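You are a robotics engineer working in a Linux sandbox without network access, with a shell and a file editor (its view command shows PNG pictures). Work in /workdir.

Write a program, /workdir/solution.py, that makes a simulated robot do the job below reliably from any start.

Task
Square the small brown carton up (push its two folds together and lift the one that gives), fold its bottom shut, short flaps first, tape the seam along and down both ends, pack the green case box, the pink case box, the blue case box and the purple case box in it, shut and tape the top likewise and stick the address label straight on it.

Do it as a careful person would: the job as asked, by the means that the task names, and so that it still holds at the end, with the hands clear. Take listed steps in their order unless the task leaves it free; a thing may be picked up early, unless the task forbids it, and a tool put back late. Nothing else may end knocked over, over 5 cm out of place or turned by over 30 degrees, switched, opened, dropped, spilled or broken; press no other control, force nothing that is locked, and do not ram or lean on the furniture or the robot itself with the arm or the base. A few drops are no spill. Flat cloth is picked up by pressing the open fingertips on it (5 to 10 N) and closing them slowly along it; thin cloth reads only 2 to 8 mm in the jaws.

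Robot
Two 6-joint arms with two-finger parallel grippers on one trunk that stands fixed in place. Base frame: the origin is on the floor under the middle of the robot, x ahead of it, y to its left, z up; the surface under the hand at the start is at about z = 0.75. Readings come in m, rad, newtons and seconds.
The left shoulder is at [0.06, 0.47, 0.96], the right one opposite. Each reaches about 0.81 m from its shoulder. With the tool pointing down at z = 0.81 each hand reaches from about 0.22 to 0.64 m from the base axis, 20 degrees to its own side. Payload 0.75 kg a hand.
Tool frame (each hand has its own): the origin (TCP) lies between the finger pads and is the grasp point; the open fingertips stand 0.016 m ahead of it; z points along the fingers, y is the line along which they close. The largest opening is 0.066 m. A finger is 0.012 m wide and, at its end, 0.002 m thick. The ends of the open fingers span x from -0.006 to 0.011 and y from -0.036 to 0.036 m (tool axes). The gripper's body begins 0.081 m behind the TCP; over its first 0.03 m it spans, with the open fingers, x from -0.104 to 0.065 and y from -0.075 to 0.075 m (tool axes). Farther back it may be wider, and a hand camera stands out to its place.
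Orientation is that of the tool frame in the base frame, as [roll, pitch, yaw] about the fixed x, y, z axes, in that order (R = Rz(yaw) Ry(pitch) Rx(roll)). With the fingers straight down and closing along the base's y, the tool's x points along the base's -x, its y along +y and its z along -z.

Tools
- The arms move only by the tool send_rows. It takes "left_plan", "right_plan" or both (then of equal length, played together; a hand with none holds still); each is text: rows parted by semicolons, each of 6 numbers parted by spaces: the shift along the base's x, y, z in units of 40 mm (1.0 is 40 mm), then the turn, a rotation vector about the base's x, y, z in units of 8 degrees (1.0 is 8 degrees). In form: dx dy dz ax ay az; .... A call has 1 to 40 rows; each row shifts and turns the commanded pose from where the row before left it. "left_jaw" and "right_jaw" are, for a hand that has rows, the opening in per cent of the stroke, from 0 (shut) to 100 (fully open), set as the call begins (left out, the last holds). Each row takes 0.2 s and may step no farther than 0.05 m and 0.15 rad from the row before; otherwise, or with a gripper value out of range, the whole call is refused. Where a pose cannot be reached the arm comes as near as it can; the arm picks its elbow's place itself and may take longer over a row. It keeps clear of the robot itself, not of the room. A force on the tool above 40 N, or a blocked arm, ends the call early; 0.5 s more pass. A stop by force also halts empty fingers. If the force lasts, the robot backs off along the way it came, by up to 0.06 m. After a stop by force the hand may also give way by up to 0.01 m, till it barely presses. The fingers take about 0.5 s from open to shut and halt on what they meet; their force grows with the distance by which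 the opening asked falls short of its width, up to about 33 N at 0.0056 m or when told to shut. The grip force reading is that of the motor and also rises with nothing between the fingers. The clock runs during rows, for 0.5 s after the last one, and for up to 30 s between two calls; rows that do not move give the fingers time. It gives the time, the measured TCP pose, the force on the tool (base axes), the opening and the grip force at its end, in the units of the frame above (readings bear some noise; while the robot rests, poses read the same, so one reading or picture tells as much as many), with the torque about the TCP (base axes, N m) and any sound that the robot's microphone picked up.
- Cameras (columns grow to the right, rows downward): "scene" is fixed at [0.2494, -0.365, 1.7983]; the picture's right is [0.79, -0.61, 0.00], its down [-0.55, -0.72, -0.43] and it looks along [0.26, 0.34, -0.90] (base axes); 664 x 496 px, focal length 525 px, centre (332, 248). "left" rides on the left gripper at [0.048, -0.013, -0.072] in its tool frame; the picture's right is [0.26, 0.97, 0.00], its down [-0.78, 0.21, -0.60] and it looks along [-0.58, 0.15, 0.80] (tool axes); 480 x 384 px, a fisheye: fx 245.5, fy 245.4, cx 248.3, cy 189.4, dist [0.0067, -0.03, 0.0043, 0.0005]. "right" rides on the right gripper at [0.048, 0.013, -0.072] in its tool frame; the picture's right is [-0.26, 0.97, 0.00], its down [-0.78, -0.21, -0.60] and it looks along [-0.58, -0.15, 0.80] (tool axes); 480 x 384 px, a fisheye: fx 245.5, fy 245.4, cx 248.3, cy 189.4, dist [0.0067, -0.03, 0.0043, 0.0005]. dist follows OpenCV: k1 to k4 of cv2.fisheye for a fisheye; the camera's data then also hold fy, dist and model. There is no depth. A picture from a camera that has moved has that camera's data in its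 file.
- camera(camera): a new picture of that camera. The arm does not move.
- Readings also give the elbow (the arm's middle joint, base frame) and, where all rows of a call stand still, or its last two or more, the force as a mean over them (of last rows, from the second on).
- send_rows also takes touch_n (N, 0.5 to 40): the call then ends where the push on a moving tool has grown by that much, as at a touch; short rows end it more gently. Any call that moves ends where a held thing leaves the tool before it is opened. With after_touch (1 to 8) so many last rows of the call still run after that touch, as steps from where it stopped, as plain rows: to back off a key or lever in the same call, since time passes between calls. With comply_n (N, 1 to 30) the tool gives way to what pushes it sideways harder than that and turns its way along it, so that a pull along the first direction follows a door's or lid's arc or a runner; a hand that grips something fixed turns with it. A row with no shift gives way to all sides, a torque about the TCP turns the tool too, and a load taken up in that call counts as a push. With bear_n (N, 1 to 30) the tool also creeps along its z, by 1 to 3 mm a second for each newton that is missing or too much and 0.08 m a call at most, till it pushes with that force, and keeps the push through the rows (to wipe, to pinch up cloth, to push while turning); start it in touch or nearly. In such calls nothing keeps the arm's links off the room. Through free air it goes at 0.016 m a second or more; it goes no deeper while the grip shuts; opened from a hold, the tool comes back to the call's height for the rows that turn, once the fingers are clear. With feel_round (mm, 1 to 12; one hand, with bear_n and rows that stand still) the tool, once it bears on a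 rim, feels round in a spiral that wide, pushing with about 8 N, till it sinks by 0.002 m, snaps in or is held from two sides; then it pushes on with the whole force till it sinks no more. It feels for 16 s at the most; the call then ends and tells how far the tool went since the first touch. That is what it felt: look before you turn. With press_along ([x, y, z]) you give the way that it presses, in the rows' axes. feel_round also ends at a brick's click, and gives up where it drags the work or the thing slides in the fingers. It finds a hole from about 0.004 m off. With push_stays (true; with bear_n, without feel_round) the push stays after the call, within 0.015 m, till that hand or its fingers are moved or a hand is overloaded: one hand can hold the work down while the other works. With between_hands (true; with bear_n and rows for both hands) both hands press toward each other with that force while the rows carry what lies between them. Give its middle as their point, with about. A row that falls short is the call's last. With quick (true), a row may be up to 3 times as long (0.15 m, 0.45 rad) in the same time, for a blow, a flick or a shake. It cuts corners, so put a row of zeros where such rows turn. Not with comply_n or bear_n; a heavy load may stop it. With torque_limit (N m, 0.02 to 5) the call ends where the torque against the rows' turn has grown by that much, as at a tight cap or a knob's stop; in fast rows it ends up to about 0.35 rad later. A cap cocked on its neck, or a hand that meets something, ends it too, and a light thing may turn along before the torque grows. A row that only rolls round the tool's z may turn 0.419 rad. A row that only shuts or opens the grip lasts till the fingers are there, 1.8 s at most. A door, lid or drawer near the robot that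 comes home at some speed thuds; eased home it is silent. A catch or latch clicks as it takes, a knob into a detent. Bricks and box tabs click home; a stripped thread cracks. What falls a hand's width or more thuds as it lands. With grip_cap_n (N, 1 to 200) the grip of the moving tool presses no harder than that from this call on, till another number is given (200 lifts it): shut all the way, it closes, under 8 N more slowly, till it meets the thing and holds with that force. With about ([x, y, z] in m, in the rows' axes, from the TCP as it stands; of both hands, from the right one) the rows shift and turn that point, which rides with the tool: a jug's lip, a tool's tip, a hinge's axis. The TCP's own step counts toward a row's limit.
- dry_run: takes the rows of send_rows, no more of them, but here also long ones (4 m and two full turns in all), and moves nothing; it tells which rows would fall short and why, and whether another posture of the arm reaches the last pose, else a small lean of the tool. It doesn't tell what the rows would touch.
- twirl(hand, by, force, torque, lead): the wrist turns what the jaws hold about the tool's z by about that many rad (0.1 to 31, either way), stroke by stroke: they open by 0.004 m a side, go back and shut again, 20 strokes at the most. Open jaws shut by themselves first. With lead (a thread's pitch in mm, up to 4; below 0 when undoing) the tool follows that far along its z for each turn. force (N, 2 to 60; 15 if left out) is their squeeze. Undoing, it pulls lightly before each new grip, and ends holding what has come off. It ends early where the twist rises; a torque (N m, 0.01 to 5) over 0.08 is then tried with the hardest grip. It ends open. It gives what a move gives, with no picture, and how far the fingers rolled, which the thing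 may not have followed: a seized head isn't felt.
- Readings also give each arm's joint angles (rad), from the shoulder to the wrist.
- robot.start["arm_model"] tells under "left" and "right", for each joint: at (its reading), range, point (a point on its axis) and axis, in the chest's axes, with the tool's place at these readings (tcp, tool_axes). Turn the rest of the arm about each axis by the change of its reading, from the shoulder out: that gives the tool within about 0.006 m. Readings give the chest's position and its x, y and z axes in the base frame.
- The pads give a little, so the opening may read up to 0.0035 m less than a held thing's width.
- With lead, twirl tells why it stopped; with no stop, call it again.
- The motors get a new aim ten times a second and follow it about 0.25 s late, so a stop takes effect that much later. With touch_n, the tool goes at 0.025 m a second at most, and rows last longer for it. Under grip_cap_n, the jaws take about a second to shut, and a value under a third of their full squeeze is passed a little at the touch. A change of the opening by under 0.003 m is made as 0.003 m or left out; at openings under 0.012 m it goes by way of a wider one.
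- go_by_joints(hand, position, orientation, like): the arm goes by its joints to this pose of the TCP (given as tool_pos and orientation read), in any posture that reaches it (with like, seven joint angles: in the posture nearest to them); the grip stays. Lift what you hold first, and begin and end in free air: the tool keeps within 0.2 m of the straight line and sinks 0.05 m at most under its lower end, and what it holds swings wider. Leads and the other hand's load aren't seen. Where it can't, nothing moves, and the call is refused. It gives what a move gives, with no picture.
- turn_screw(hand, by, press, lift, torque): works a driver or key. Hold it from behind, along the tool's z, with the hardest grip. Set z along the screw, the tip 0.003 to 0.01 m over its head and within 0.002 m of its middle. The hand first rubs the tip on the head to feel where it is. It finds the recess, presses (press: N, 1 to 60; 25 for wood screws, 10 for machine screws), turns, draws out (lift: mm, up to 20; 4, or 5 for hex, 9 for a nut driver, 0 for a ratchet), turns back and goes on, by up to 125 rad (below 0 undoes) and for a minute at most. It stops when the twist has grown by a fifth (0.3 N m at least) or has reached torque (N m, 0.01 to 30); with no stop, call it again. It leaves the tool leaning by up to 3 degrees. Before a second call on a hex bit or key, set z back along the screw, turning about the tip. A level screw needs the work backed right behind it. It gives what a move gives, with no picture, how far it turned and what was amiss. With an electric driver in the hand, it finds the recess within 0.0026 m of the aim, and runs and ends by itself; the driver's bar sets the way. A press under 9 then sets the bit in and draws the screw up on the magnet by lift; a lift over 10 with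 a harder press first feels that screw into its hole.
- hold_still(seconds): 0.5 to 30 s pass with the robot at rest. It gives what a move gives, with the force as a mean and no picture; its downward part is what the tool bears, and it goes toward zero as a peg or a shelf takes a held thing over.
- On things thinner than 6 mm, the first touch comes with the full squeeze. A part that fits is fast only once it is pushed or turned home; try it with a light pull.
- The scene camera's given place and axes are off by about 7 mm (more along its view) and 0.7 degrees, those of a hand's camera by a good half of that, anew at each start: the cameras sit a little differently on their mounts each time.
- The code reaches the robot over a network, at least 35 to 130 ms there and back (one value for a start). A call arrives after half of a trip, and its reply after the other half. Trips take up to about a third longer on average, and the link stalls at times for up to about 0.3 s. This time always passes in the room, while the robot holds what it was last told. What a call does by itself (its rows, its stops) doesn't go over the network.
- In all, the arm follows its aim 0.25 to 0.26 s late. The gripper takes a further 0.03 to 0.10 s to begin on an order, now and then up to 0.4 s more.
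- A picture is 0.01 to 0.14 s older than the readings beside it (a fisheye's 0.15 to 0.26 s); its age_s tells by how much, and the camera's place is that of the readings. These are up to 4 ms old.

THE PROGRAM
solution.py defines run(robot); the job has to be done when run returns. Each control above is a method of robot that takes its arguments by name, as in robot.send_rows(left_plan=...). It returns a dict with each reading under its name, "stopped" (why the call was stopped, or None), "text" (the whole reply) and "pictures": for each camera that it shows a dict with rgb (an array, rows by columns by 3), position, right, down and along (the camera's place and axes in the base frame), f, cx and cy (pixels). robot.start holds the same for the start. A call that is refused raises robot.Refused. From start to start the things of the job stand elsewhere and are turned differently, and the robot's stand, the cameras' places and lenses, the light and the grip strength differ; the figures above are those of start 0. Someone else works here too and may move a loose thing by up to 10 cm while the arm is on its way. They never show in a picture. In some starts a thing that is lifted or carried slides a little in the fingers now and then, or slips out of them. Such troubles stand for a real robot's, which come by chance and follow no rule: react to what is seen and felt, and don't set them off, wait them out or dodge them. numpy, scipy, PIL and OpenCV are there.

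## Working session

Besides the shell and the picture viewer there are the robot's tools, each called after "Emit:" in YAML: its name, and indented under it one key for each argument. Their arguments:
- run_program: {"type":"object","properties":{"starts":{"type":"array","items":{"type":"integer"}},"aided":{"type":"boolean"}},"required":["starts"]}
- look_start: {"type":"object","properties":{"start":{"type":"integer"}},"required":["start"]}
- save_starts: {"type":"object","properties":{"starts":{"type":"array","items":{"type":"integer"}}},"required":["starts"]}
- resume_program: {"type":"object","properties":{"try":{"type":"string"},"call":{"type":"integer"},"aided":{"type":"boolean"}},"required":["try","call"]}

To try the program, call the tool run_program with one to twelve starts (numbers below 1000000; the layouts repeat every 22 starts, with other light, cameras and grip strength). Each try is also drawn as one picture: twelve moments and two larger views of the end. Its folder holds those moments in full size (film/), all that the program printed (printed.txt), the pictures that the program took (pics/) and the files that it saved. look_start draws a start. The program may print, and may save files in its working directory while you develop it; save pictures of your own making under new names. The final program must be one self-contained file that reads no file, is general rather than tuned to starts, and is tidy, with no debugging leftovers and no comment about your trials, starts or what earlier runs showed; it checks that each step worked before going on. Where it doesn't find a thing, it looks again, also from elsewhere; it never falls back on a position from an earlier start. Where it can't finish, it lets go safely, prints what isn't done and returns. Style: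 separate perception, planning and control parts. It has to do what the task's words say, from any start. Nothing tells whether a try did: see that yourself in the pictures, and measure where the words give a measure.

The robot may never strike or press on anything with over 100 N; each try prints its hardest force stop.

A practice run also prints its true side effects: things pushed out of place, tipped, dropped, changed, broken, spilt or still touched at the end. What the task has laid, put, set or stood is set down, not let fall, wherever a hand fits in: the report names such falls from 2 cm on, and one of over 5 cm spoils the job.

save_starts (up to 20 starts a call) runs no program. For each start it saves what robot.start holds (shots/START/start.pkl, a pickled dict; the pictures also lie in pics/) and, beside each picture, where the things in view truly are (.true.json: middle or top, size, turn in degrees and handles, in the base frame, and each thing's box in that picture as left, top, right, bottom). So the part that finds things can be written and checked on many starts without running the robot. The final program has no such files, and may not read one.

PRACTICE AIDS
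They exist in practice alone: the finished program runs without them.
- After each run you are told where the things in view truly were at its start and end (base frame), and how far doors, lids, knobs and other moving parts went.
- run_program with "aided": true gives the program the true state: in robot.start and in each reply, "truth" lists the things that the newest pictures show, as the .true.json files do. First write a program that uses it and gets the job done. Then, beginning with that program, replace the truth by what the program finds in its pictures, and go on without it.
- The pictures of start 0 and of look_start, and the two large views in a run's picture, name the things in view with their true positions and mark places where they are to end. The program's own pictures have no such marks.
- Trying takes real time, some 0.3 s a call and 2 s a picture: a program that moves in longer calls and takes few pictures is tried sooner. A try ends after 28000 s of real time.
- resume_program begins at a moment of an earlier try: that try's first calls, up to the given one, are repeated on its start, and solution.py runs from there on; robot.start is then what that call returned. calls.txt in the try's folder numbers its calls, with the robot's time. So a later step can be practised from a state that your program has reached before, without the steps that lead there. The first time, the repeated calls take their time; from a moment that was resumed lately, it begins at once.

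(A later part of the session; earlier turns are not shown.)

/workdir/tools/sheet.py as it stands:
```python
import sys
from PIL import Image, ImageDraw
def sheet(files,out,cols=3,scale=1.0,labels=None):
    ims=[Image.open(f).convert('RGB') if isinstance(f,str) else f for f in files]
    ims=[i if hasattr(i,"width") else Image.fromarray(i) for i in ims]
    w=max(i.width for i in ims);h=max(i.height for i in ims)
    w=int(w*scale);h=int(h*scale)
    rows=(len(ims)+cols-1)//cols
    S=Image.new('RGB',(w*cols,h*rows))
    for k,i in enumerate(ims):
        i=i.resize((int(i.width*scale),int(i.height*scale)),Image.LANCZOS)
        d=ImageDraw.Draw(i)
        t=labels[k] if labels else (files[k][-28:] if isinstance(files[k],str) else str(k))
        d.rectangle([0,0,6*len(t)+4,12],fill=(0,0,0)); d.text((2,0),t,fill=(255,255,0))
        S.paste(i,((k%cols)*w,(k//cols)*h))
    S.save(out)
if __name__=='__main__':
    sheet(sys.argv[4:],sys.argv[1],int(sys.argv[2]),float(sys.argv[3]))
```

```bash
cd /workdir; cat final/c_things.py final/d_planning.py
```

```text
# ---- The things of the job; the numbers of each begin with x, y, height and yaw ----------

CARD = 0.0035
HALF_LENGTH, HALF_WIDTH = 0.120, 0.085
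LONG_RIM, SHORT_RIM = 0.0505, 0.047
FLAP = 0.085
LEFT, NEAR, RIGHT, FAR = range(4)
ROLL, SHEAR, UPPER, LOWER = 4, 5, slice(6, 10), slice(10, 14)
BOX = np.array([0.100, 0.054, 0.038])
COLOURS = ('green', 'pink', 'blue', 'purple')
LABEL = np.array([0.114, 0.076])
LABEL_ON_FEEDER = np.array([-0.026, 0.0, 0.0752])


class Carton:
    """The carton, from x, y, lift, yaw, roll, shear and the angles of its four upper and four lower flaps.

    At roll 0 it stands on an end, its long way along the yawed y axis. At roll -90 it lies on a long wall with
    the 'upper' flaps toward the robot. Shear is 0 when it is square and -88 when it is flat. A flap is at 0 in
    line with its wall and at 90 when shut. The lowest point is `lift` above the table."""

    def __init__(self, numbers):
        self.numbers = np.array(numbers, float)
        x, y, lift, self.yaw, self.roll, self.shear = self.numbers[:6]
        self.upper, self.lower = self.numbers[UPPER], self.numbers[LOWER]
        self.along, self.near, self.up = (rz(self.yaw) @ ry(self.roll) @ np.column_stack([Y, -X, Z])).T
        side, end = self.along, self.near * cos(self.shear) - self.along * sin(self.shear)
        end_out = self.along * cos(self.shear) + self.near * sin(self.shear)
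        walls = np.array([side * HALF_LENGTH, end * HALF_WIDTH, -side * HALF_LENGTH, -end * HALF_WIDTH])
        out, halves = np.array([end_out, self.near, -end_out, -self.near]), np.roll(walls, -1, 0)
        rims = np.array([[SHORT_RIM], [LONG_RIM]] * 2) * self.up
        panels = [np.stack([walls - halves - rims + out * CARD / 2, 2 * halves, 2 * rims], 1)]
        halves = halves * (1 - 0.003 / np.linalg.norm(halves, axis=1, keepdims=True))
        for way, angles in ((1, self.upper), (-1, self.lower)):
            c, s = np.cos(np.radians(angles))[:, None], np.sin(np.radians(angles))[:, None]
            corner = walls - halves + way * rims + (out * c + way * self.up * s) * CARD / 2
            panels.append(np.stack([corner, 2 * halves, FLAP * (way * self.up * c - out * s)], 1))
        shape = Shape(np.concatenate(panels), ['card'] * 12, [CARD] * 12)
        heights = shape.panels[:, :, 2]
        lowest = (heights[:, 0] + np.minimum(heights[:, 1:], 0).sum(1) - np.abs(shape.normals[:, 2]) * CARD / 2).min()
        self.middle = np.array([x, y, TABLE + lift - lowest])
        self.shape = shape.placed(self.middle, np.eye(3))


def carton_shape(numbers):
    return Carton(numbers).shape


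def rigid_pose(numbers):
    """The pose of a rigid thing, from x, y, z, yaw, pitch and roll."""
    return np.array(numbers[:3]), rz(numbers[3]) @ ry(numbers[4]) @ rx(numbers[5])


def rigid_numbers(pose):
    return np.r_[pose[0], Rotation.from_matrix(pose[1]).as_euler('ZYX', degrees=True)]


def rigid(shape):
    return lambda numbers: shape.placed(*rigid_pose(numbers))


# The tape gun's frame has its origin in the roller; the handle lies along -x, and the tape runs under -y.
GUN_ROLL = np.array([-0.105, 0.0595, 0.0])
GUN_HANDLE = np.array([-0.230, 0.034, 0.0])
GUN_HEIGHT = TABLE + 0.029
GUN = Shape.joined([Shape.drum(GUN_ROLL, 0.054, 0.048, 'tape', 18), Shape.drum(GUN_ROLL, 0.038, 0.050, 'red'),
                    Shape.block(GUN_HANDLE, (0.127, 0.019, 0.029), 'red'), Shape.drum((0, 0, 0), 0.0115, 0.052, 'dark', 8)])
FEEDER = Shape.joined([Shape.block((0.0045, 0, 0.0368), (0.107, 0.118, 0.0736), 'slate'),
                       Shape([(LABEL_ON_FEEDER - [*LABEL / 2, 0], LABEL[0] * X, LABEL[1] * Y)], ['white'], [0])])
BUILD = {'carton': carton_shape, 'gun': rigid(GUN), 'feeder': rigid(FEEDER),
         **{colour: rigid(Shape.block((0, 0, 0), BOX, colour)) for colour in COLOURS}}

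# ---- What is known -----------------------------------------------------------------------

JOINT_DOUBT = np.radians([1.2, 0.7, 0.9, 3.0, 2.0, 3.0])
MOUNT_DOUBT = np.r_[np.radians([0.45] * 3), [0.004] * 3]
SCENE_DOUBT = np.r_[np.radians([0.7] * 3), [0.009] * 3]
PICTURE_DOUBT = {'left': np.r_[np.radians([0.3] * 3), [0.0015] * 3], 'scene': np.r_[np.radians([0.03] * 3), [0.0005] * 3]}
PICTURE_DOUBT['right'] = PICTURE_DOUBT['left']


class World:
    """One estimate, as a Kalman filter, of the joints' offsets, the cameras' mounts and the things' numbers."""

    def __init__(self):
        self.mean, self.covariance = np.zeros(0), np.zeros((0, 0))
        self.slots, self.things, self.whites = {}, {}, {}
        self._add('scene', np.zeros(6), SCENE_DOUBT)
        for hand in HANDS:
            self._add(hand, np.zeros(12), np.r_[JOINT_DOUBT, MOUNT_DOUBT])

    def _add(self, name, values, doubt):
        self.slots[name] = len(self.mean) + np.arange(len(values))
        self.mean = np.r_[self.mean, values]
        self.covariance = block_diag(self.covariance, np.diag(np.square(doubt)))

    def forget(self, name):
        if self.things.pop(name, None):
            kept = np.delete(np.arange(len(self.mean)), self.slots.pop(name))
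            self.mean, self.covariance = self.mean[kept], self.covariance[np.ix_(kept, kept)]
            self.slots = {other: np.searchsorted(kept, slot) for other, slot in self.slots.items()}

    def expect(self, name, numbers, doubt):
        """Sets a thing's numbers anew, each with how far it may be off (0: not at all)."""
        self.forget(name)
        free = np.flatnonzero(doubt)
        self.things[name] = (np.array(numbers, float), free)
        self._add(name, np.array(numbers, float)[free], np.array(doubt, float)[free])

    def __contains__(self, name):
        return name in self.things

    def __getitem__(self, name):
        numbers, free = self.things[name]
        numbers = numbers.copy()
        numbers[free] = self.mean[self.slots[name]]
        return numbers

    def doubt(self, name):
        numbers, free = self.things[name]
        doubt = np.zeros(len(numbers))
        doubt[free] = np.sqrt(np.diag(self.covariance)[self.slots[name]])
        return doubt

    def shape(self, name):
        return BUILD[name](self[name])

    def offsets(self, hand):
        """What has to be added to an arm's joint readings."""
        return self.mean[self.slots[hand][:6]]

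    def view(self, camera, picture, joints=None):
        """The picture at the camera's estimated pose. Its `lever` tells how that pose hangs on the estimate."""
        u, _, vt = np.linalg.svd(np.column_stack([picture['right'], picture['down'], picture['along']]))
        place, axes, own = np.array(picture['position'], float), u @ vt, self.mean[self.slots[camera]]
        if camera == 'scene':
            place, axes, lever = place + own[3:], turn(own[:3]) @ axes, np.eye(6)
        else:
            read_at, read_axes = fk(camera, joints)
            (at, tool), points, joint_axes = chain(camera, joints + own[:6])
            place = at + tool @ (read_axes.T @ (place - read_at) + own[9:])
            axes = tool @ turn(own[6:9]) @ read_axes.T @ axes
            lever = np.hstack([np.vstack([joint_axes.T, np.cross(joint_axes, place - points).T]), block_diag(tool, tool)])
        view = View(picture, (place, axes), self.whites.get(camera))
        view.camera, view.lever = camera, lever
        self.whites[camera] = view.white
        return view

    def _fit(self, view, names, reaches=None, start=None):
        """A fit of those things to the view; also how its unknowns hang on the estimate, and their covariance."""
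        link = np.zeros((6, len(self.mean)))
        link[:, self.slots[view.camera]] = view.lever
        slots = np.concatenate([self.slots[name] for name in names])
        link = np.vstack([link, np.eye(len(self.mean))[slots]])
        covariance = link @ self.covariance @ link.T
        covariance[:6, :6] += np.diag(PICTURE_DOUBT[view.camera] ** 2)
        if reaches is None:
            unsure = view.focal[0] * math.sqrt(np.trace(covariance[:3, :3]))
            reaches = ((24, 16) if unsure > 6 else ()) + (12, 8, 5, 3, 3)
        mean = np.r_[np.zeros(6), self.mean[slots]]
        models = {name: (BUILD[name], self[name], self.things[name][1]) for name in names}
        state = np.concatenate([view.fix] + [(start or {}).get(n, self[n])[self.things[n][1]] for n in names])
        return Fit(view, models, mean, covariance, reaches, state), link, covariance

    def _slid(self, view, name):
        """The thing's numbers, with its place and yaw searched for as widely as they are in doubt."""
        numbers, doubt, shape = self[name], self.doubt(name), self.shape(name)
        if doubt[:2].max() > 0.007:
            middle = np.r_[numbers[:2], shape.panels[:, 0, 2].mean()]
            numbers[[0, 1, 3]] += slide_to_fit(view, shape, middle, 2.5 * doubt[:2].max(), min(90, 2.5 * doubt[3]))
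        return numbers

    def learn(self, view):
        """Takes in a view. Gives for each thing True (seen), False (not where it should be) or None (hidden)."""
        verdict, names = {}, list(self.things)
        start = {name: self._slid(view, name) for name in names}
        while names:
            fit, link, before = self._fit(view, names, start=start)
            doubtful = [name for name in names if fit.match(name) < 0.5 and fit.shown[name]]
            if not doubtful:
                verdict.update({name: fit.agreed[name] >= 14 or None for name in names})
                gain = self.covariance @ link.T @ np.linalg.inv(before)
                self.mean = self.mean + gain @ (fit.state - fit.mean)
                self.covariance = self.covariance - gain @ (before - fit.covariance) @ gain.T
                view.fix = fit.state[:6].copy()
                break
            if max(fit.agreed[name] * (name not in doubtful) for name in names) < 40:
                doubtful = [min(doubtful, key=fit.match)]
            verdict.update({name: False if fit.shown[name] >= 20 else None for name in doubtful})
            names = [name for name in names if name not in doubtful]
        return verdict

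    def best_guess(self, view, name, guesses, doubt):
        """Fits each guess at a thing's numbers to the view; gives the best numbers, or None if none will do."""
        trial, best, numbers = copy.deepcopy(self), 0.0, None
        for guess in guesses:
            trial.expect(name, guess, doubt)
            fit = trial._fit(view, [name], (10, 6, 4, 3), {name: trial._slid(view, name)})[0]
            score = fit.match(name) ** 3 * fit.agreed[name]
            if score > best and fit.match(name) > 0.65 and fit.agreed[name] >= 20:
                best, numbers = score, fit.numbers(name)
        return numbers

    def find(self, view, name):
        """Looks all over a view for a thing as it lies at the start. Tells whether it was found."""
        if name == 'carton':
            doubt = [0.04, 0.04, 0, 14] + [0] * 10
            guesses = [[*at[:2], 0, 0, -90, -88] + [0] * 8 for at in patches(view, 'card', TABLE, 0.20, 1)]
        elif name == 'gun':
            doubt = [0.007, 0.007, 0, 10, 0, 0]
            guesses = [[*(at - rz(yaw) @ GUN_ROLL)[:2], GUN_HEIGHT, yaw, 0, 0] for yaw in range(0, 360, 20)
                       for at in patches(view, 'tape', TABLE + 0.05, 0.08, 1, 'red')]
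        elif name == 'feeder':
            doubt = [0.018, 0.018, 0, 10, 0, 0]
            guesses = [[*at[:2], TABLE, yaw, 0, 0] for at in patches(view, 'slate', TABLE + 0.07, 0.10, 5, 'white')
                       for yaw in (-20, 20)]
        else:
            doubt = [0.016, 0.016, 0, 40, 0, 0]
            guesses = [[*at[:2], TABLE + BOX[2] / 2, 0, 0, 0] for at in patches(view, name, TABLE + 0.035, 0.06, 3, 'white')]
        numbers = self.best_guess(view, name, guesses, doubt)
        if numbers is not None:
            self.expect(name, numbers, doubt)
        return numbers is not None


# ======================================================================================
# Planning: hand poses, and ways that keep clear of the room
# ======================================================================================

TIP = 0.016
WIDE = 0.066
FURNITURE = Shape.joined([Shape.block((0.02, 0, 0.73), (0.30, 1.6, 0.20)), Shape.block((0.90, -0.2, 0.88), (0.24, 1.0, 0.27)),
                          Shape.block((0.4, -1.0, 1.2), (1.2, 0.1, 1.0)), Shape.block((-0.1, 0, 1.3), (0.2, 0.2, 1.0))])
GUN_BALLS = np.array([[*GUN_ROLL + rz(a) @ X * 0.03, 0.033] for a in range(0, 360, 60)]
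                     + [[x, 0.034, 0, 0.018] for x in np.arange(-0.28, -0.16, 0.025)]
                     + [[x, y, z, 0.014] for x, y in ((0, 0), (-0.012, 0.02), (-0.04, 0.015)) for z in (-0.015, 0.015)])
BOX_BALLS = np.array([[x, y, 0, 0.022] for x in (-0.033, 0, 0.033) for y in (-0.011, 0.011)])


def hand_balls(hand, opening):
    """The hand as balls (x, y, z, radius) in the tool's frame."""
    balls = [(x, y, -0.085, 0.016) for x in (-0.01, 0.01) for y in np.linspace(-0.06, 0.06, 7)]
    balls += [(0, 0, z, 0.036) for z in (-0.125, -0.16, -0.20)]
    balls += [(0.047, -0.013 * SIDE[hand], -0.083, 0.019), (-0.05, 0, -0.118, 0.02)]
    balls += [(-0.085, y, -0.122, 0.026) for y in (-0.008, 0.008)]
    for back in (0.002, 0.011, 0.022, 0.035, 0.050, 0.068):
        radius = 0.001 + 0.19 * back
        balls += [(x * (0.006 + 0.285 * back - radius), y * (opening / 2 + radius), TIP - back, radius)
                  for x in (-1, 1) for y in (-1, 1)]
    return np.array(balls)


def placed_balls(balls, pose):
    return np.column_stack([pose[0] + balls[:, :3] @ pose[1].T, balls[:, 3]])


def arm_balls(hand, q, balls):
    """The hand's balls at these joint angles, and seven more along the forearm and the upper arm."""
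    pose, points, _ = chain(hand, q)
    base, elbow, wrist = points[1:4]
    links = [[*elbow + (wrist - elbow) * share, 0.032] for share in (0.82, 0.62, 0.42, 0.2)]
    links += [[*base + (elbow - base) * share, 0.05] for share in (1.0, 0.7, 0.4)]
    return np.vstack([placed_balls(balls, pose), links])


def gaps(balls, others):
    """How far each ball is from the nearest of the others."""
    return (cdist(balls[:, :3], others[:, :3]) - others[:, 3]).min(1) - balls[:, 3]


class Room:
    """What an arm, with these balls for its hand and load, has to keep clear of."""

    def __init__(self, hand, balls, shapes, other_arm=None, table=True):
        self.hand, self.balls, self.other_arm, self.table = hand, balls, other_arm, table
        self.shape = Shape.joined([FURNITURE, *shapes])

    def clearance(self, q):
        balls = arm_balls(self.hand, q, self.balls)
        least = (self.shape.distance(balls[:, :3]) - balls[:, 3]).min()
        outer = balls[:len(self.balls)][np.hypot(self.balls[:, 0], self.balls[:, 1]) > 0.045]
        least = min(least, gaps(outer, balls[-7:]).min() + 0.015)
        if self.table:
            least = min(least, (balls[:, 2] - balls[:, 3]).min() - TABLE)
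        if self.other_arm is not None:
            least = min(least, gaps(balls, self.other_arm).min() - 0.008)
        return least


def with_tip(tip, axes, across=0.0):
    """The pose that has its fingertip there; `across` picks a point off the middle, along the tool's y."""
    return np.array(tip) - axes @ [0, across, TIP], axes


def tip_of(pose):
    return pose[0] + pose[1][:, 2] * TIP


def shifted(pose, by):
    return (pose[0] + by, *pose[1:])


def pointing(way, pitch, roll=0):
    """Axes of a hand that points along a level direction, pitched down; unrolled, its jaws close level."""
    return frame(way * cos(pitch) - Z * sin(pitch), np.cross(Z, way)) @ rz(roll)


def between(a, b, share):
    return a[0] + (b[0] - a[0]) * share, turn(rotvec(b[1] @ a[1].T) * share) @ a[1]


def nearest(hand, pose, q):
    """The joint angles for a pose that lie nearest to q, or None."""
    return min(ik(hand, pose[:2]), key=lambda found: np.abs(found - q).sum(), default=None)


def strain(hand, q):
    """From 0 up: how near joint angles come to their limits, to a straight wrist and to full reach."""
    to_limit = min((q - JOINT_MIN).min(), (JOINT_MAX - q).min())
    return (max(0, 1 - to_limit / 0.3) ** 2 + max(0, 1 - abs(q[4]) / 0.4) ** 2
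            + max(0, (stretch(hand, fk(hand, q)) - 0.54) / 0.06) ** 2)


def postures(hand, poses):
    """Every run of joint angles that follows the poses without a jump."""
    dense = [poses[0][:2]]
    for a, b in zip(poses, poses[1:]):
        count = math.ceil(max(norm(b[0] - a[0]) / 0.04, norm(rotvec(b[1] @ a[1].T)) / 0.25, 1e-3))
        dense += [between(a, b, (k + 1) / count) for k in range(count)]
    for first in ik(hand, dense[0]):
        run = [first]
        for pose in dense[1:]:
            q = nearest(hand, pose, run[-1])
            if q is None or np.abs(q - run[-1]).max() > 0.9:
                break
            run.append(q)
        else:
            yield run


def choose(room, options, now, least=0.004, roomy=0.02):
    """Of (cost, poses) options, the best that the arm can follow in the clear: its poses and first joint angles."""
    hand = room.hand
    runs = [(cost + 2 * max(strain(hand, q) for q in run) + 0.06 * np.abs(run[0] - now).sum(), run, poses)
            for cost, poses in options for run in postures(hand, poses)]
    best, result = np.inf, None
    for cost, run, poses in sorted(runs, key=lambda r: r[0]):
        if cost >= best:
            break
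        clearance = min(room.clearance(q) for q in run)
        cost += 2 * max(0, 1 - (clearance - least) / roomy) ** 2
        if clearance >= least and cost < best:
            best, result = cost, (poses, run[0])
    if result is None:
        raise Trouble(f'the {hand} hand has no room for the next move')
    return result


def free_way(room, start, goal, margin=0.025):
    """Joint angles to pass on the way from start to goal. Near either end less than the margin will do."""
    hand, rng = room.hand, np.random.default_rng(0)
    ends = [(fk(hand, q), min(margin, room.clearance(q))) for q in (start, goal)]

    def clear(a, b):
        count = math.ceil(max((np.abs(b - a) * [6, 6, 5, 2, 2, 1.5]).max() / 0.2, 1))
        for q in np.linspace(a, b, count + 1)[rng.permutation(count + 1)]:
            at = fk(hand, q)[0]
            if room.clearance(q) < min([margin] + [c + 0.2 * norm(at - pose[0]) for pose, c in ends]) - 0.002:
                return False
        return True

    stops = [start, goal]
    for (pose, _), q in zip(ends, (start, goal)):
        for back, up in ((0, 0.07), (0.06, 0), (0.05, 0.14), (0.12, 0.04)):
            stops.append(nearest(hand, shifted(pose, Z * up - pose[1][:, 2] * back), q))
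    stops = [q for q in stops if q is not None]
    for extra in (0, 25, 60):
        for _ in range(extra):
            q = start + (goal - start) * rng.random() + rng.normal(size=6) * [0.35, 0.35, 0.35, 0.3, 0.4, 0.3]
            q = np.clip(q - [0, 0.25, 0.1, 0, 0, 0], JOINT_MIN + 0.1, JOINT_MAX - 0.1)
            if room.clearance(q) > margin and stretch(hand, fk(hand, q)) < 0.58:
                stops.append(q)
        length = cdist(stops, stops, 'minkowski', w=[4, 4, 3, 1, 1, 0.4])
        queue, done = [(length[0, 1], 0.0, (0,))], set()
        while queue:
            _, gone, way = heapq.heappop(queue)
            if way[-1] in done or (len(way) > 1 and not clear(stops[way[-2]], stops[way[-1]])):
                continue
            if way[-1] == 1:
                return [stops[i] for i in way[1:]]
            done.add(way[-1])
            for i in set(range(len(stops))) - done:
                further = gone + length[way[-1], i] + 0.1
                heapq.heappush(queue, (further + length[i, 1], further, way + (i,)))
    raise Trouble(f'the {hand} arm finds no free way')


def looking(hand, target, distance, bearing, elevation, roll=0):
    """The pose from which the hand's camera sees the target clear of the fingers, from that bearing."""
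    sight = unit([-0.33, 0.09 * SIDE[hand], 0.94])
    towards = pointing(-rz(bearing) @ X, elevation, roll)
    axes = towards @ frame(sight, Y).T
    return target - towards[:, 2] * distance - axes @ [0.048, -0.013 * SIDE[hand], -0.072], axes
```

```bash
cd /workdir; cat final/e_control.py; cat tools/F.py
```

```text
# ======================================================================================
# Control: soft joints with sag and friction, and the cameras
# ======================================================================================

ROW_TIME = 0.2
STIFFNESS = np.array([170, 200, 350, 70, 300, 20.0])
SAG = np.array([0, 3.9, 1.5, 15, 7, 0]) * 1e-3
PLAY = np.array([2.2, 10, 6.8, 2.2, 4, 2.2]) * 1e-3
PLAY_UNDER_LOAD = np.array([0, 1.25, 0, 0, 0, 0]) * 1e-3


class Halt(Trouble):
    """The robot ended a move early."""


class Arm:
    """One arm: its true joint angles as wanted and as read, and the pose that the robot aims at."""

    def __init__(self, hand, world):
        self.hand, self.world = hand, world
        self.reading = self.goal = self.aim = self.anchor = None
        self.push, self.side = np.zeros(3), np.ones(6)
        self.opening = self.gap = WIDE
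        self.load = None

    @property
    def joints(self):
        return self.reading + self.world.offsets(self.hand)

    @property
    def pose(self):
        return fk(self.hand, self.joints)

    @property
    def wanted(self):
        return fk(self.hand, self.goal)

    def balls(self, opening=None):
        balls = hand_balls(self.hand, self.gap if opening is None else opening)
        return balls if self.load is None else np.vstack([balls, placed_balls(self.load.balls, self.load.pose)])

    def rest_here(self):
        """After a stop the robot aims at the pose that it reads."""
        self.goal = self.anchor = self.joints
        self.aim, self.push = fk(self.hand, self.reading), np.zeros(3)

    def aim_for(self, q, push):
        """The pose to command so that the arm gets to q and pushes with that force there."""
        (at, axes), points, joint_axes = chain(self.hand, q)

        def torque(place, force):
            return (np.cross(joint_axes, place - points) * force).sum(1)

        elbow, wrist = points[2:4]
        weight = (torque(0.3 * points[1] + 0.7 * elbow, -7.8 * Z) * (np.arange(6) < 2)
                  + torque((elbow + wrist) / 2, -7.4 * Z) * (np.arange(6) < 3)
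                  + torque(wrist + axes @ [-0.008, 0, 0.085], -7.4 * Z))
        target = q + torque(at, push) / STIFFNESS
        if self.load is not None:
            target += torque(at + axes @ self.load.middle, self.load.weight * Z) / STIFFNESS
        moved = (target - self.anchor) * self.side
        self.side = np.where(moved < -0.0015, -self.side, self.side)
        self.anchor = np.where((moved > 0) | (moved < -0.0015), target, self.anchor)
        lead = self.side * (PLAY + PLAY_UNDER_LOAD * np.abs(weight)) - SAG * weight
        return fk(self.hand, target + lead - self.world.offsets(self.hand))

    def leg(self, step, speed, spin):
        """For a step, given as joint angles or as (place, axes[, push]): its count of rows, and its points."""
        start, pose, pushed = self.goal, self.wanted, self.push
        straight = isinstance(step, tuple)
        end = step[:2] if straight else fk(self.hand, step)
        push = np.array(step[2], float) if straight and len(step) > 2 else np.zeros(3)
        far, angle = norm(end[0] - pose[0]), norm(rotvec(end[1] @ pose[1].T))
        if not straight:
            change = np.abs(step - start)
            far, angle = max(far, change[:3].max() * 0.4), max(angle, change.max())

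        def point(share):
            q = nearest(self.hand, between(pose, end, share), self.goal) if straight else start + (step - start) * share
            if q is None or np.abs(q - self.goal).max() > 1.0:
                raise Trouble(f'the {self.hand} arm cannot follow its way')
            self.goal, self.push = q, pushed + (push - pushed) * share
            return self.aim_for(q, self.push)

        time = max(far / speed, math.degrees(angle) / spin, norm(push - pushed) / 25)
        return max(1, math.ceil(time / ROW_TIME - 1e-6)), point


class Load:
    """A held thing: its pose in the tool's frame, the balls that wrap it, and its weight."""

    def __init__(self, pose, balls, weight):
        self.pose, self.balls, self.weight = pose, balls, weight

    @property
    def middle(self):
        return self.pose[0] + self.pose[1] @ self.balls[:, :3].mean(0)


class Body:
    """Both arms and the cameras."""

    def __init__(self, robot, world):
        self.robot, self.world = robot, world
        self.arms = {hand: Arm(hand, world) for hand in HANDS}
        self.heard, self.adrift = '', set(HANDS)
        self._read(robot.start)
        for arm in self.arms.values():
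            arm.rest_here()

    def _read(self, reply):
        for hand, arm in self.arms.items():
            arm.reading = np.delete(np.array(reply[f'{hand}_joint angles'], float), 2)
            arm.gap = reply[f'{hand}_finger_gap']
        self.heard += str(reply.get('heard') or '')

    def _send(self, aims, openings, options):
        """Sends each hand through its list of commanded poses."""
        rows, last = {hand: [] for hand in aims}, {hand: self.arms[hand].aim for hand in aims}
        for poses in zip(*aims.values()):
            steps = {hand: np.r_[(p - last[hand][0]) / 0.04, rotvec(R @ last[hand][1].T) / math.radians(8)]
                     for hand, (p, R) in zip(aims, poses)}
            parts = math.ceil(max(max(norm(s[:3]) / 1.2, norm(s[3:]) / 1.04, 1e-3) for s in steps.values()))
            for hand, pose in zip(aims, poses):
                rows[hand] += [' '.join(f'{v:.5f}' for v in steps[hand] / parts)] * parts
                last[hand] = pose
        for hand, opening in openings.items():
            self.arms[hand].opening = opening
            options = {**options, f'{hand}_jaw': min(100.0, 100 * opening / WIDE)}
        for first in range(0, max(map(len, rows.values())), 40):
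            reply = self.robot.send_rows(**{f'{h}_plan': '; '.join(r[first:first + 40]) for h, r in rows.items()}, **options)
            self._read(reply)
            if reply['stopped']:
                for hand in aims:
                    self.arms[hand].rest_here()
                    self.adrift.add(hand)
                raise Halt(reply['stopped'])
        for hand in aims:
            self.arms[hand].aim = last[hand]

    def move(self, speed=0.06, spin=30, jaws=None, rest=0, grip=None, **ways):
        """Takes the hands through their steps together. `jaws` are openings; `rest` is a time at the end."""
        ways = {hand: way if isinstance(way, list) else [way] for hand, way in ways.items()}
        arms = [self.arms[hand] for hand in HANDS if hand in ways or hand in (jaws or {})]
        before = [(arm.goal, arm.push, arm.side, arm.anchor) for arm in arms]
        aims = {arm.hand: [] for arm in arms}
        try:
            for k in range(max(map(len, ways.values()), default=0)):
                legs = {hand: self.arms[hand].leg(way[k], speed, spin) for hand, way in ways.items() if k < len(way)}
                count = max(rows for rows, _ in legs.values())
                for arm, share in itertools.product(arms, np.arange(1, count + 1) / count):
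                    aims[arm.hand].append(legs[arm.hand][1](share) if arm.hand in legs else (aims[arm.hand] or [arm.aim])[-1])
        except Trouble:
            for arm, state in zip(arms, before):
                arm.goal, arm.push, arm.side, arm.anchor = state
            raise
        for arm in arms:
            aims[arm.hand] += (aims[arm.hand] or [arm.aim])[-1:] * max(round(rest / ROW_TIME), not ways)
        self._send(aims, jaws or {}, {} if grip is None else {'grip_cap_n': grip})

    def settle(self, *hands, within=0.0015, tries=3):
        """In free air: takes out what the hands are still off their wanted poses."""
        for _ in range(tries):
            aims = {}
            for arm in (self.arms[hand] for hand in hands):
                (at, axes), (want_at, want_axes) = arm.pose, arm.wanted
                if norm(tip_of(arm.pose) - tip_of(arm.wanted)) > within or norm(rotvec(axes @ want_axes.T)) > 0.015:
                    short = arm.goal - arm.joints
                    arm.side = np.where(np.abs(short) > 0.003, np.sign(short), arm.side)
                    arm.aim = (arm.aim[0] + 0.8 * (at - want_at), arm.aim[1] @ turn(0.8 * rotvec(want_axes.T @ axes)))
                    aims[arm.hand] = [arm.aim_for(arm.goal, arm.push)]
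            if not aims:
                return
            self._send(aims, {}, {})

    def room(self, hand, without=(), opening=None, table=True):
        """The room as the hand finds it now, but for the named things or the other arm."""
        other = self.arms[OTHER[hand]]
        shapes = [self.world.shape(name) for name in self.world.things if name not in without]
        other_arm = None if other.hand in without else arm_balls(other.hand, other.joints, other.balls())
        return Room(hand, self.arms[hand].balls(opening), shapes, other_arm, table)

    def _rejoin(self, hand):
        """Has the robot take up the arm's present pose as its aim, so that the aim is known again."""
        arm = self.arms[hand]
        place, axes = arm.aim
        try:
            reply = self.robot.go_by_joints(hand=hand, position=place.tolist(), like=np.insert(arm.reading, 2, 0).tolist(),
                                            orientation=Rotation.from_matrix(axes).as_euler('xyz').tolist())
        except self.robot.Refused:
            return
        self._read(reply)
        if reply['stopped']:
            arm.rest_here()
        else:
            self.adrift.discard(hand)

    def travel(self, hand, goal, opening=None, speed=0.16, spin=36):
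        """Takes a hand through free air to those joint angles."""
        arm = self.arms[hand]
        room = self.room(hand, opening=max(arm.gap, opening or 0))
        way = free_way(room, arm.goal, goal)
        if hand in self.adrift and room.clearance(arm.joints) > 0.03:
            self._rejoin(hand)
        self.move(speed, spin, None if opening is None else {hand: opening}, **{hand: way})
        if np.abs(arm.joints - goal).max() > 0.25:
            arm.rest_here()
            raise Trouble(f'the {hand} arm did not get where it was sent')

    def wait(self, seconds):
        self._read(self.robot.hold_still(seconds=seconds))

    def view(self, camera):
        picture = self.robot.camera(camera=camera)['pictures'][camera]
        return self.world.view(camera, picture, self.arms[camera].reading if camera in HANDS else None)


import sys,json,pickle,glob,os,time
sys.path.insert(0,'/workdir/tools')
for f in sorted(glob.glob('/workdir/final/[a-y]_*.py')): exec(compile(open(f).read(),f,'exec'))
from PIL import Image
from sheet import sheet
np.set_printoptions(precision=4,suppress=True,linewidth=170)
def loadpic(path):
    d=json.load(open(path[:-4]+'.json')); d['rgb']=np.asarray(Image.open(path).convert('RGB')); return d
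def truth(s):
    T={}
    for k in (s%22,s%22+22,s):
      for c in ['scene','left','right']:
        f=f'/workdir/shots/{k}/pics/000_{c}.true.json'
        if os.path.exists(f):
          for t in json.load(open(f))['things']: T[t['name']]=t
    return T
def true_numbers(T):
    o={}; t=T['small brown carton inside']; c=np.array(t['top'])+rz(t['yaw']+90)@[0.045,-0.085,0]; o['carton']=np.array([c[0],c[1],0,t['yaw']+90,-90,-88]+[0]*8)
    for c in COLOURS:
        t=T.get(c+' case box')
        if t: o[c]=np.array([*t['centre'],t['yaw'],0,0])
    t=T.get('address label')
    if t: o['feeder']=np.array([*(np.array(t['centre'])+rz(t['yaw']+90)@[.026,0,0])[:2],TABLE,t['yaw']+90,0,0])
    t=T.get('red tape gun')
    if t: o['gun']=np.array([*(np.array(t['centre'])+rz(t['yaw'])@[.1415,-.0505,0]),t['yaw'],0,0])
    return o
def overlay(view,shape,fix=None,scale=2,img=None,sp=0.006):
    fix=view.fix if fix is None else fix
    if img is None: img=cv2.resize(view.rgb,None,fx=scale,fy=scale,interpolation=cv2.INTER_CUBIC)
    e=Edges(view,shape,fix,sp); uv=(view.project(e.points(shape),fix)+0.5)*scale-0.5
    for p,o in zip(uv,e.outline): cv2.circle(img,tuple(np.round(p*8).astype(int)),9,(255,0,0) if o else (0,255,255),-1,cv2.LINE_AA,3)
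    return img
def whole(w): return Shape.joined([w.shape(n) for n in w.things])
def errs(w,N):
    return ' '.join('%s(%s)'%(n[:3],'-' if n not in w else '?' if n not in N else '%.0f %.0f %.1f'%(*(w[n]-N[n])[:2]*1e3,wrap(w[n][3]-N[n][3],180 if n in COLOURS else 360))) for n in BUILD)
```

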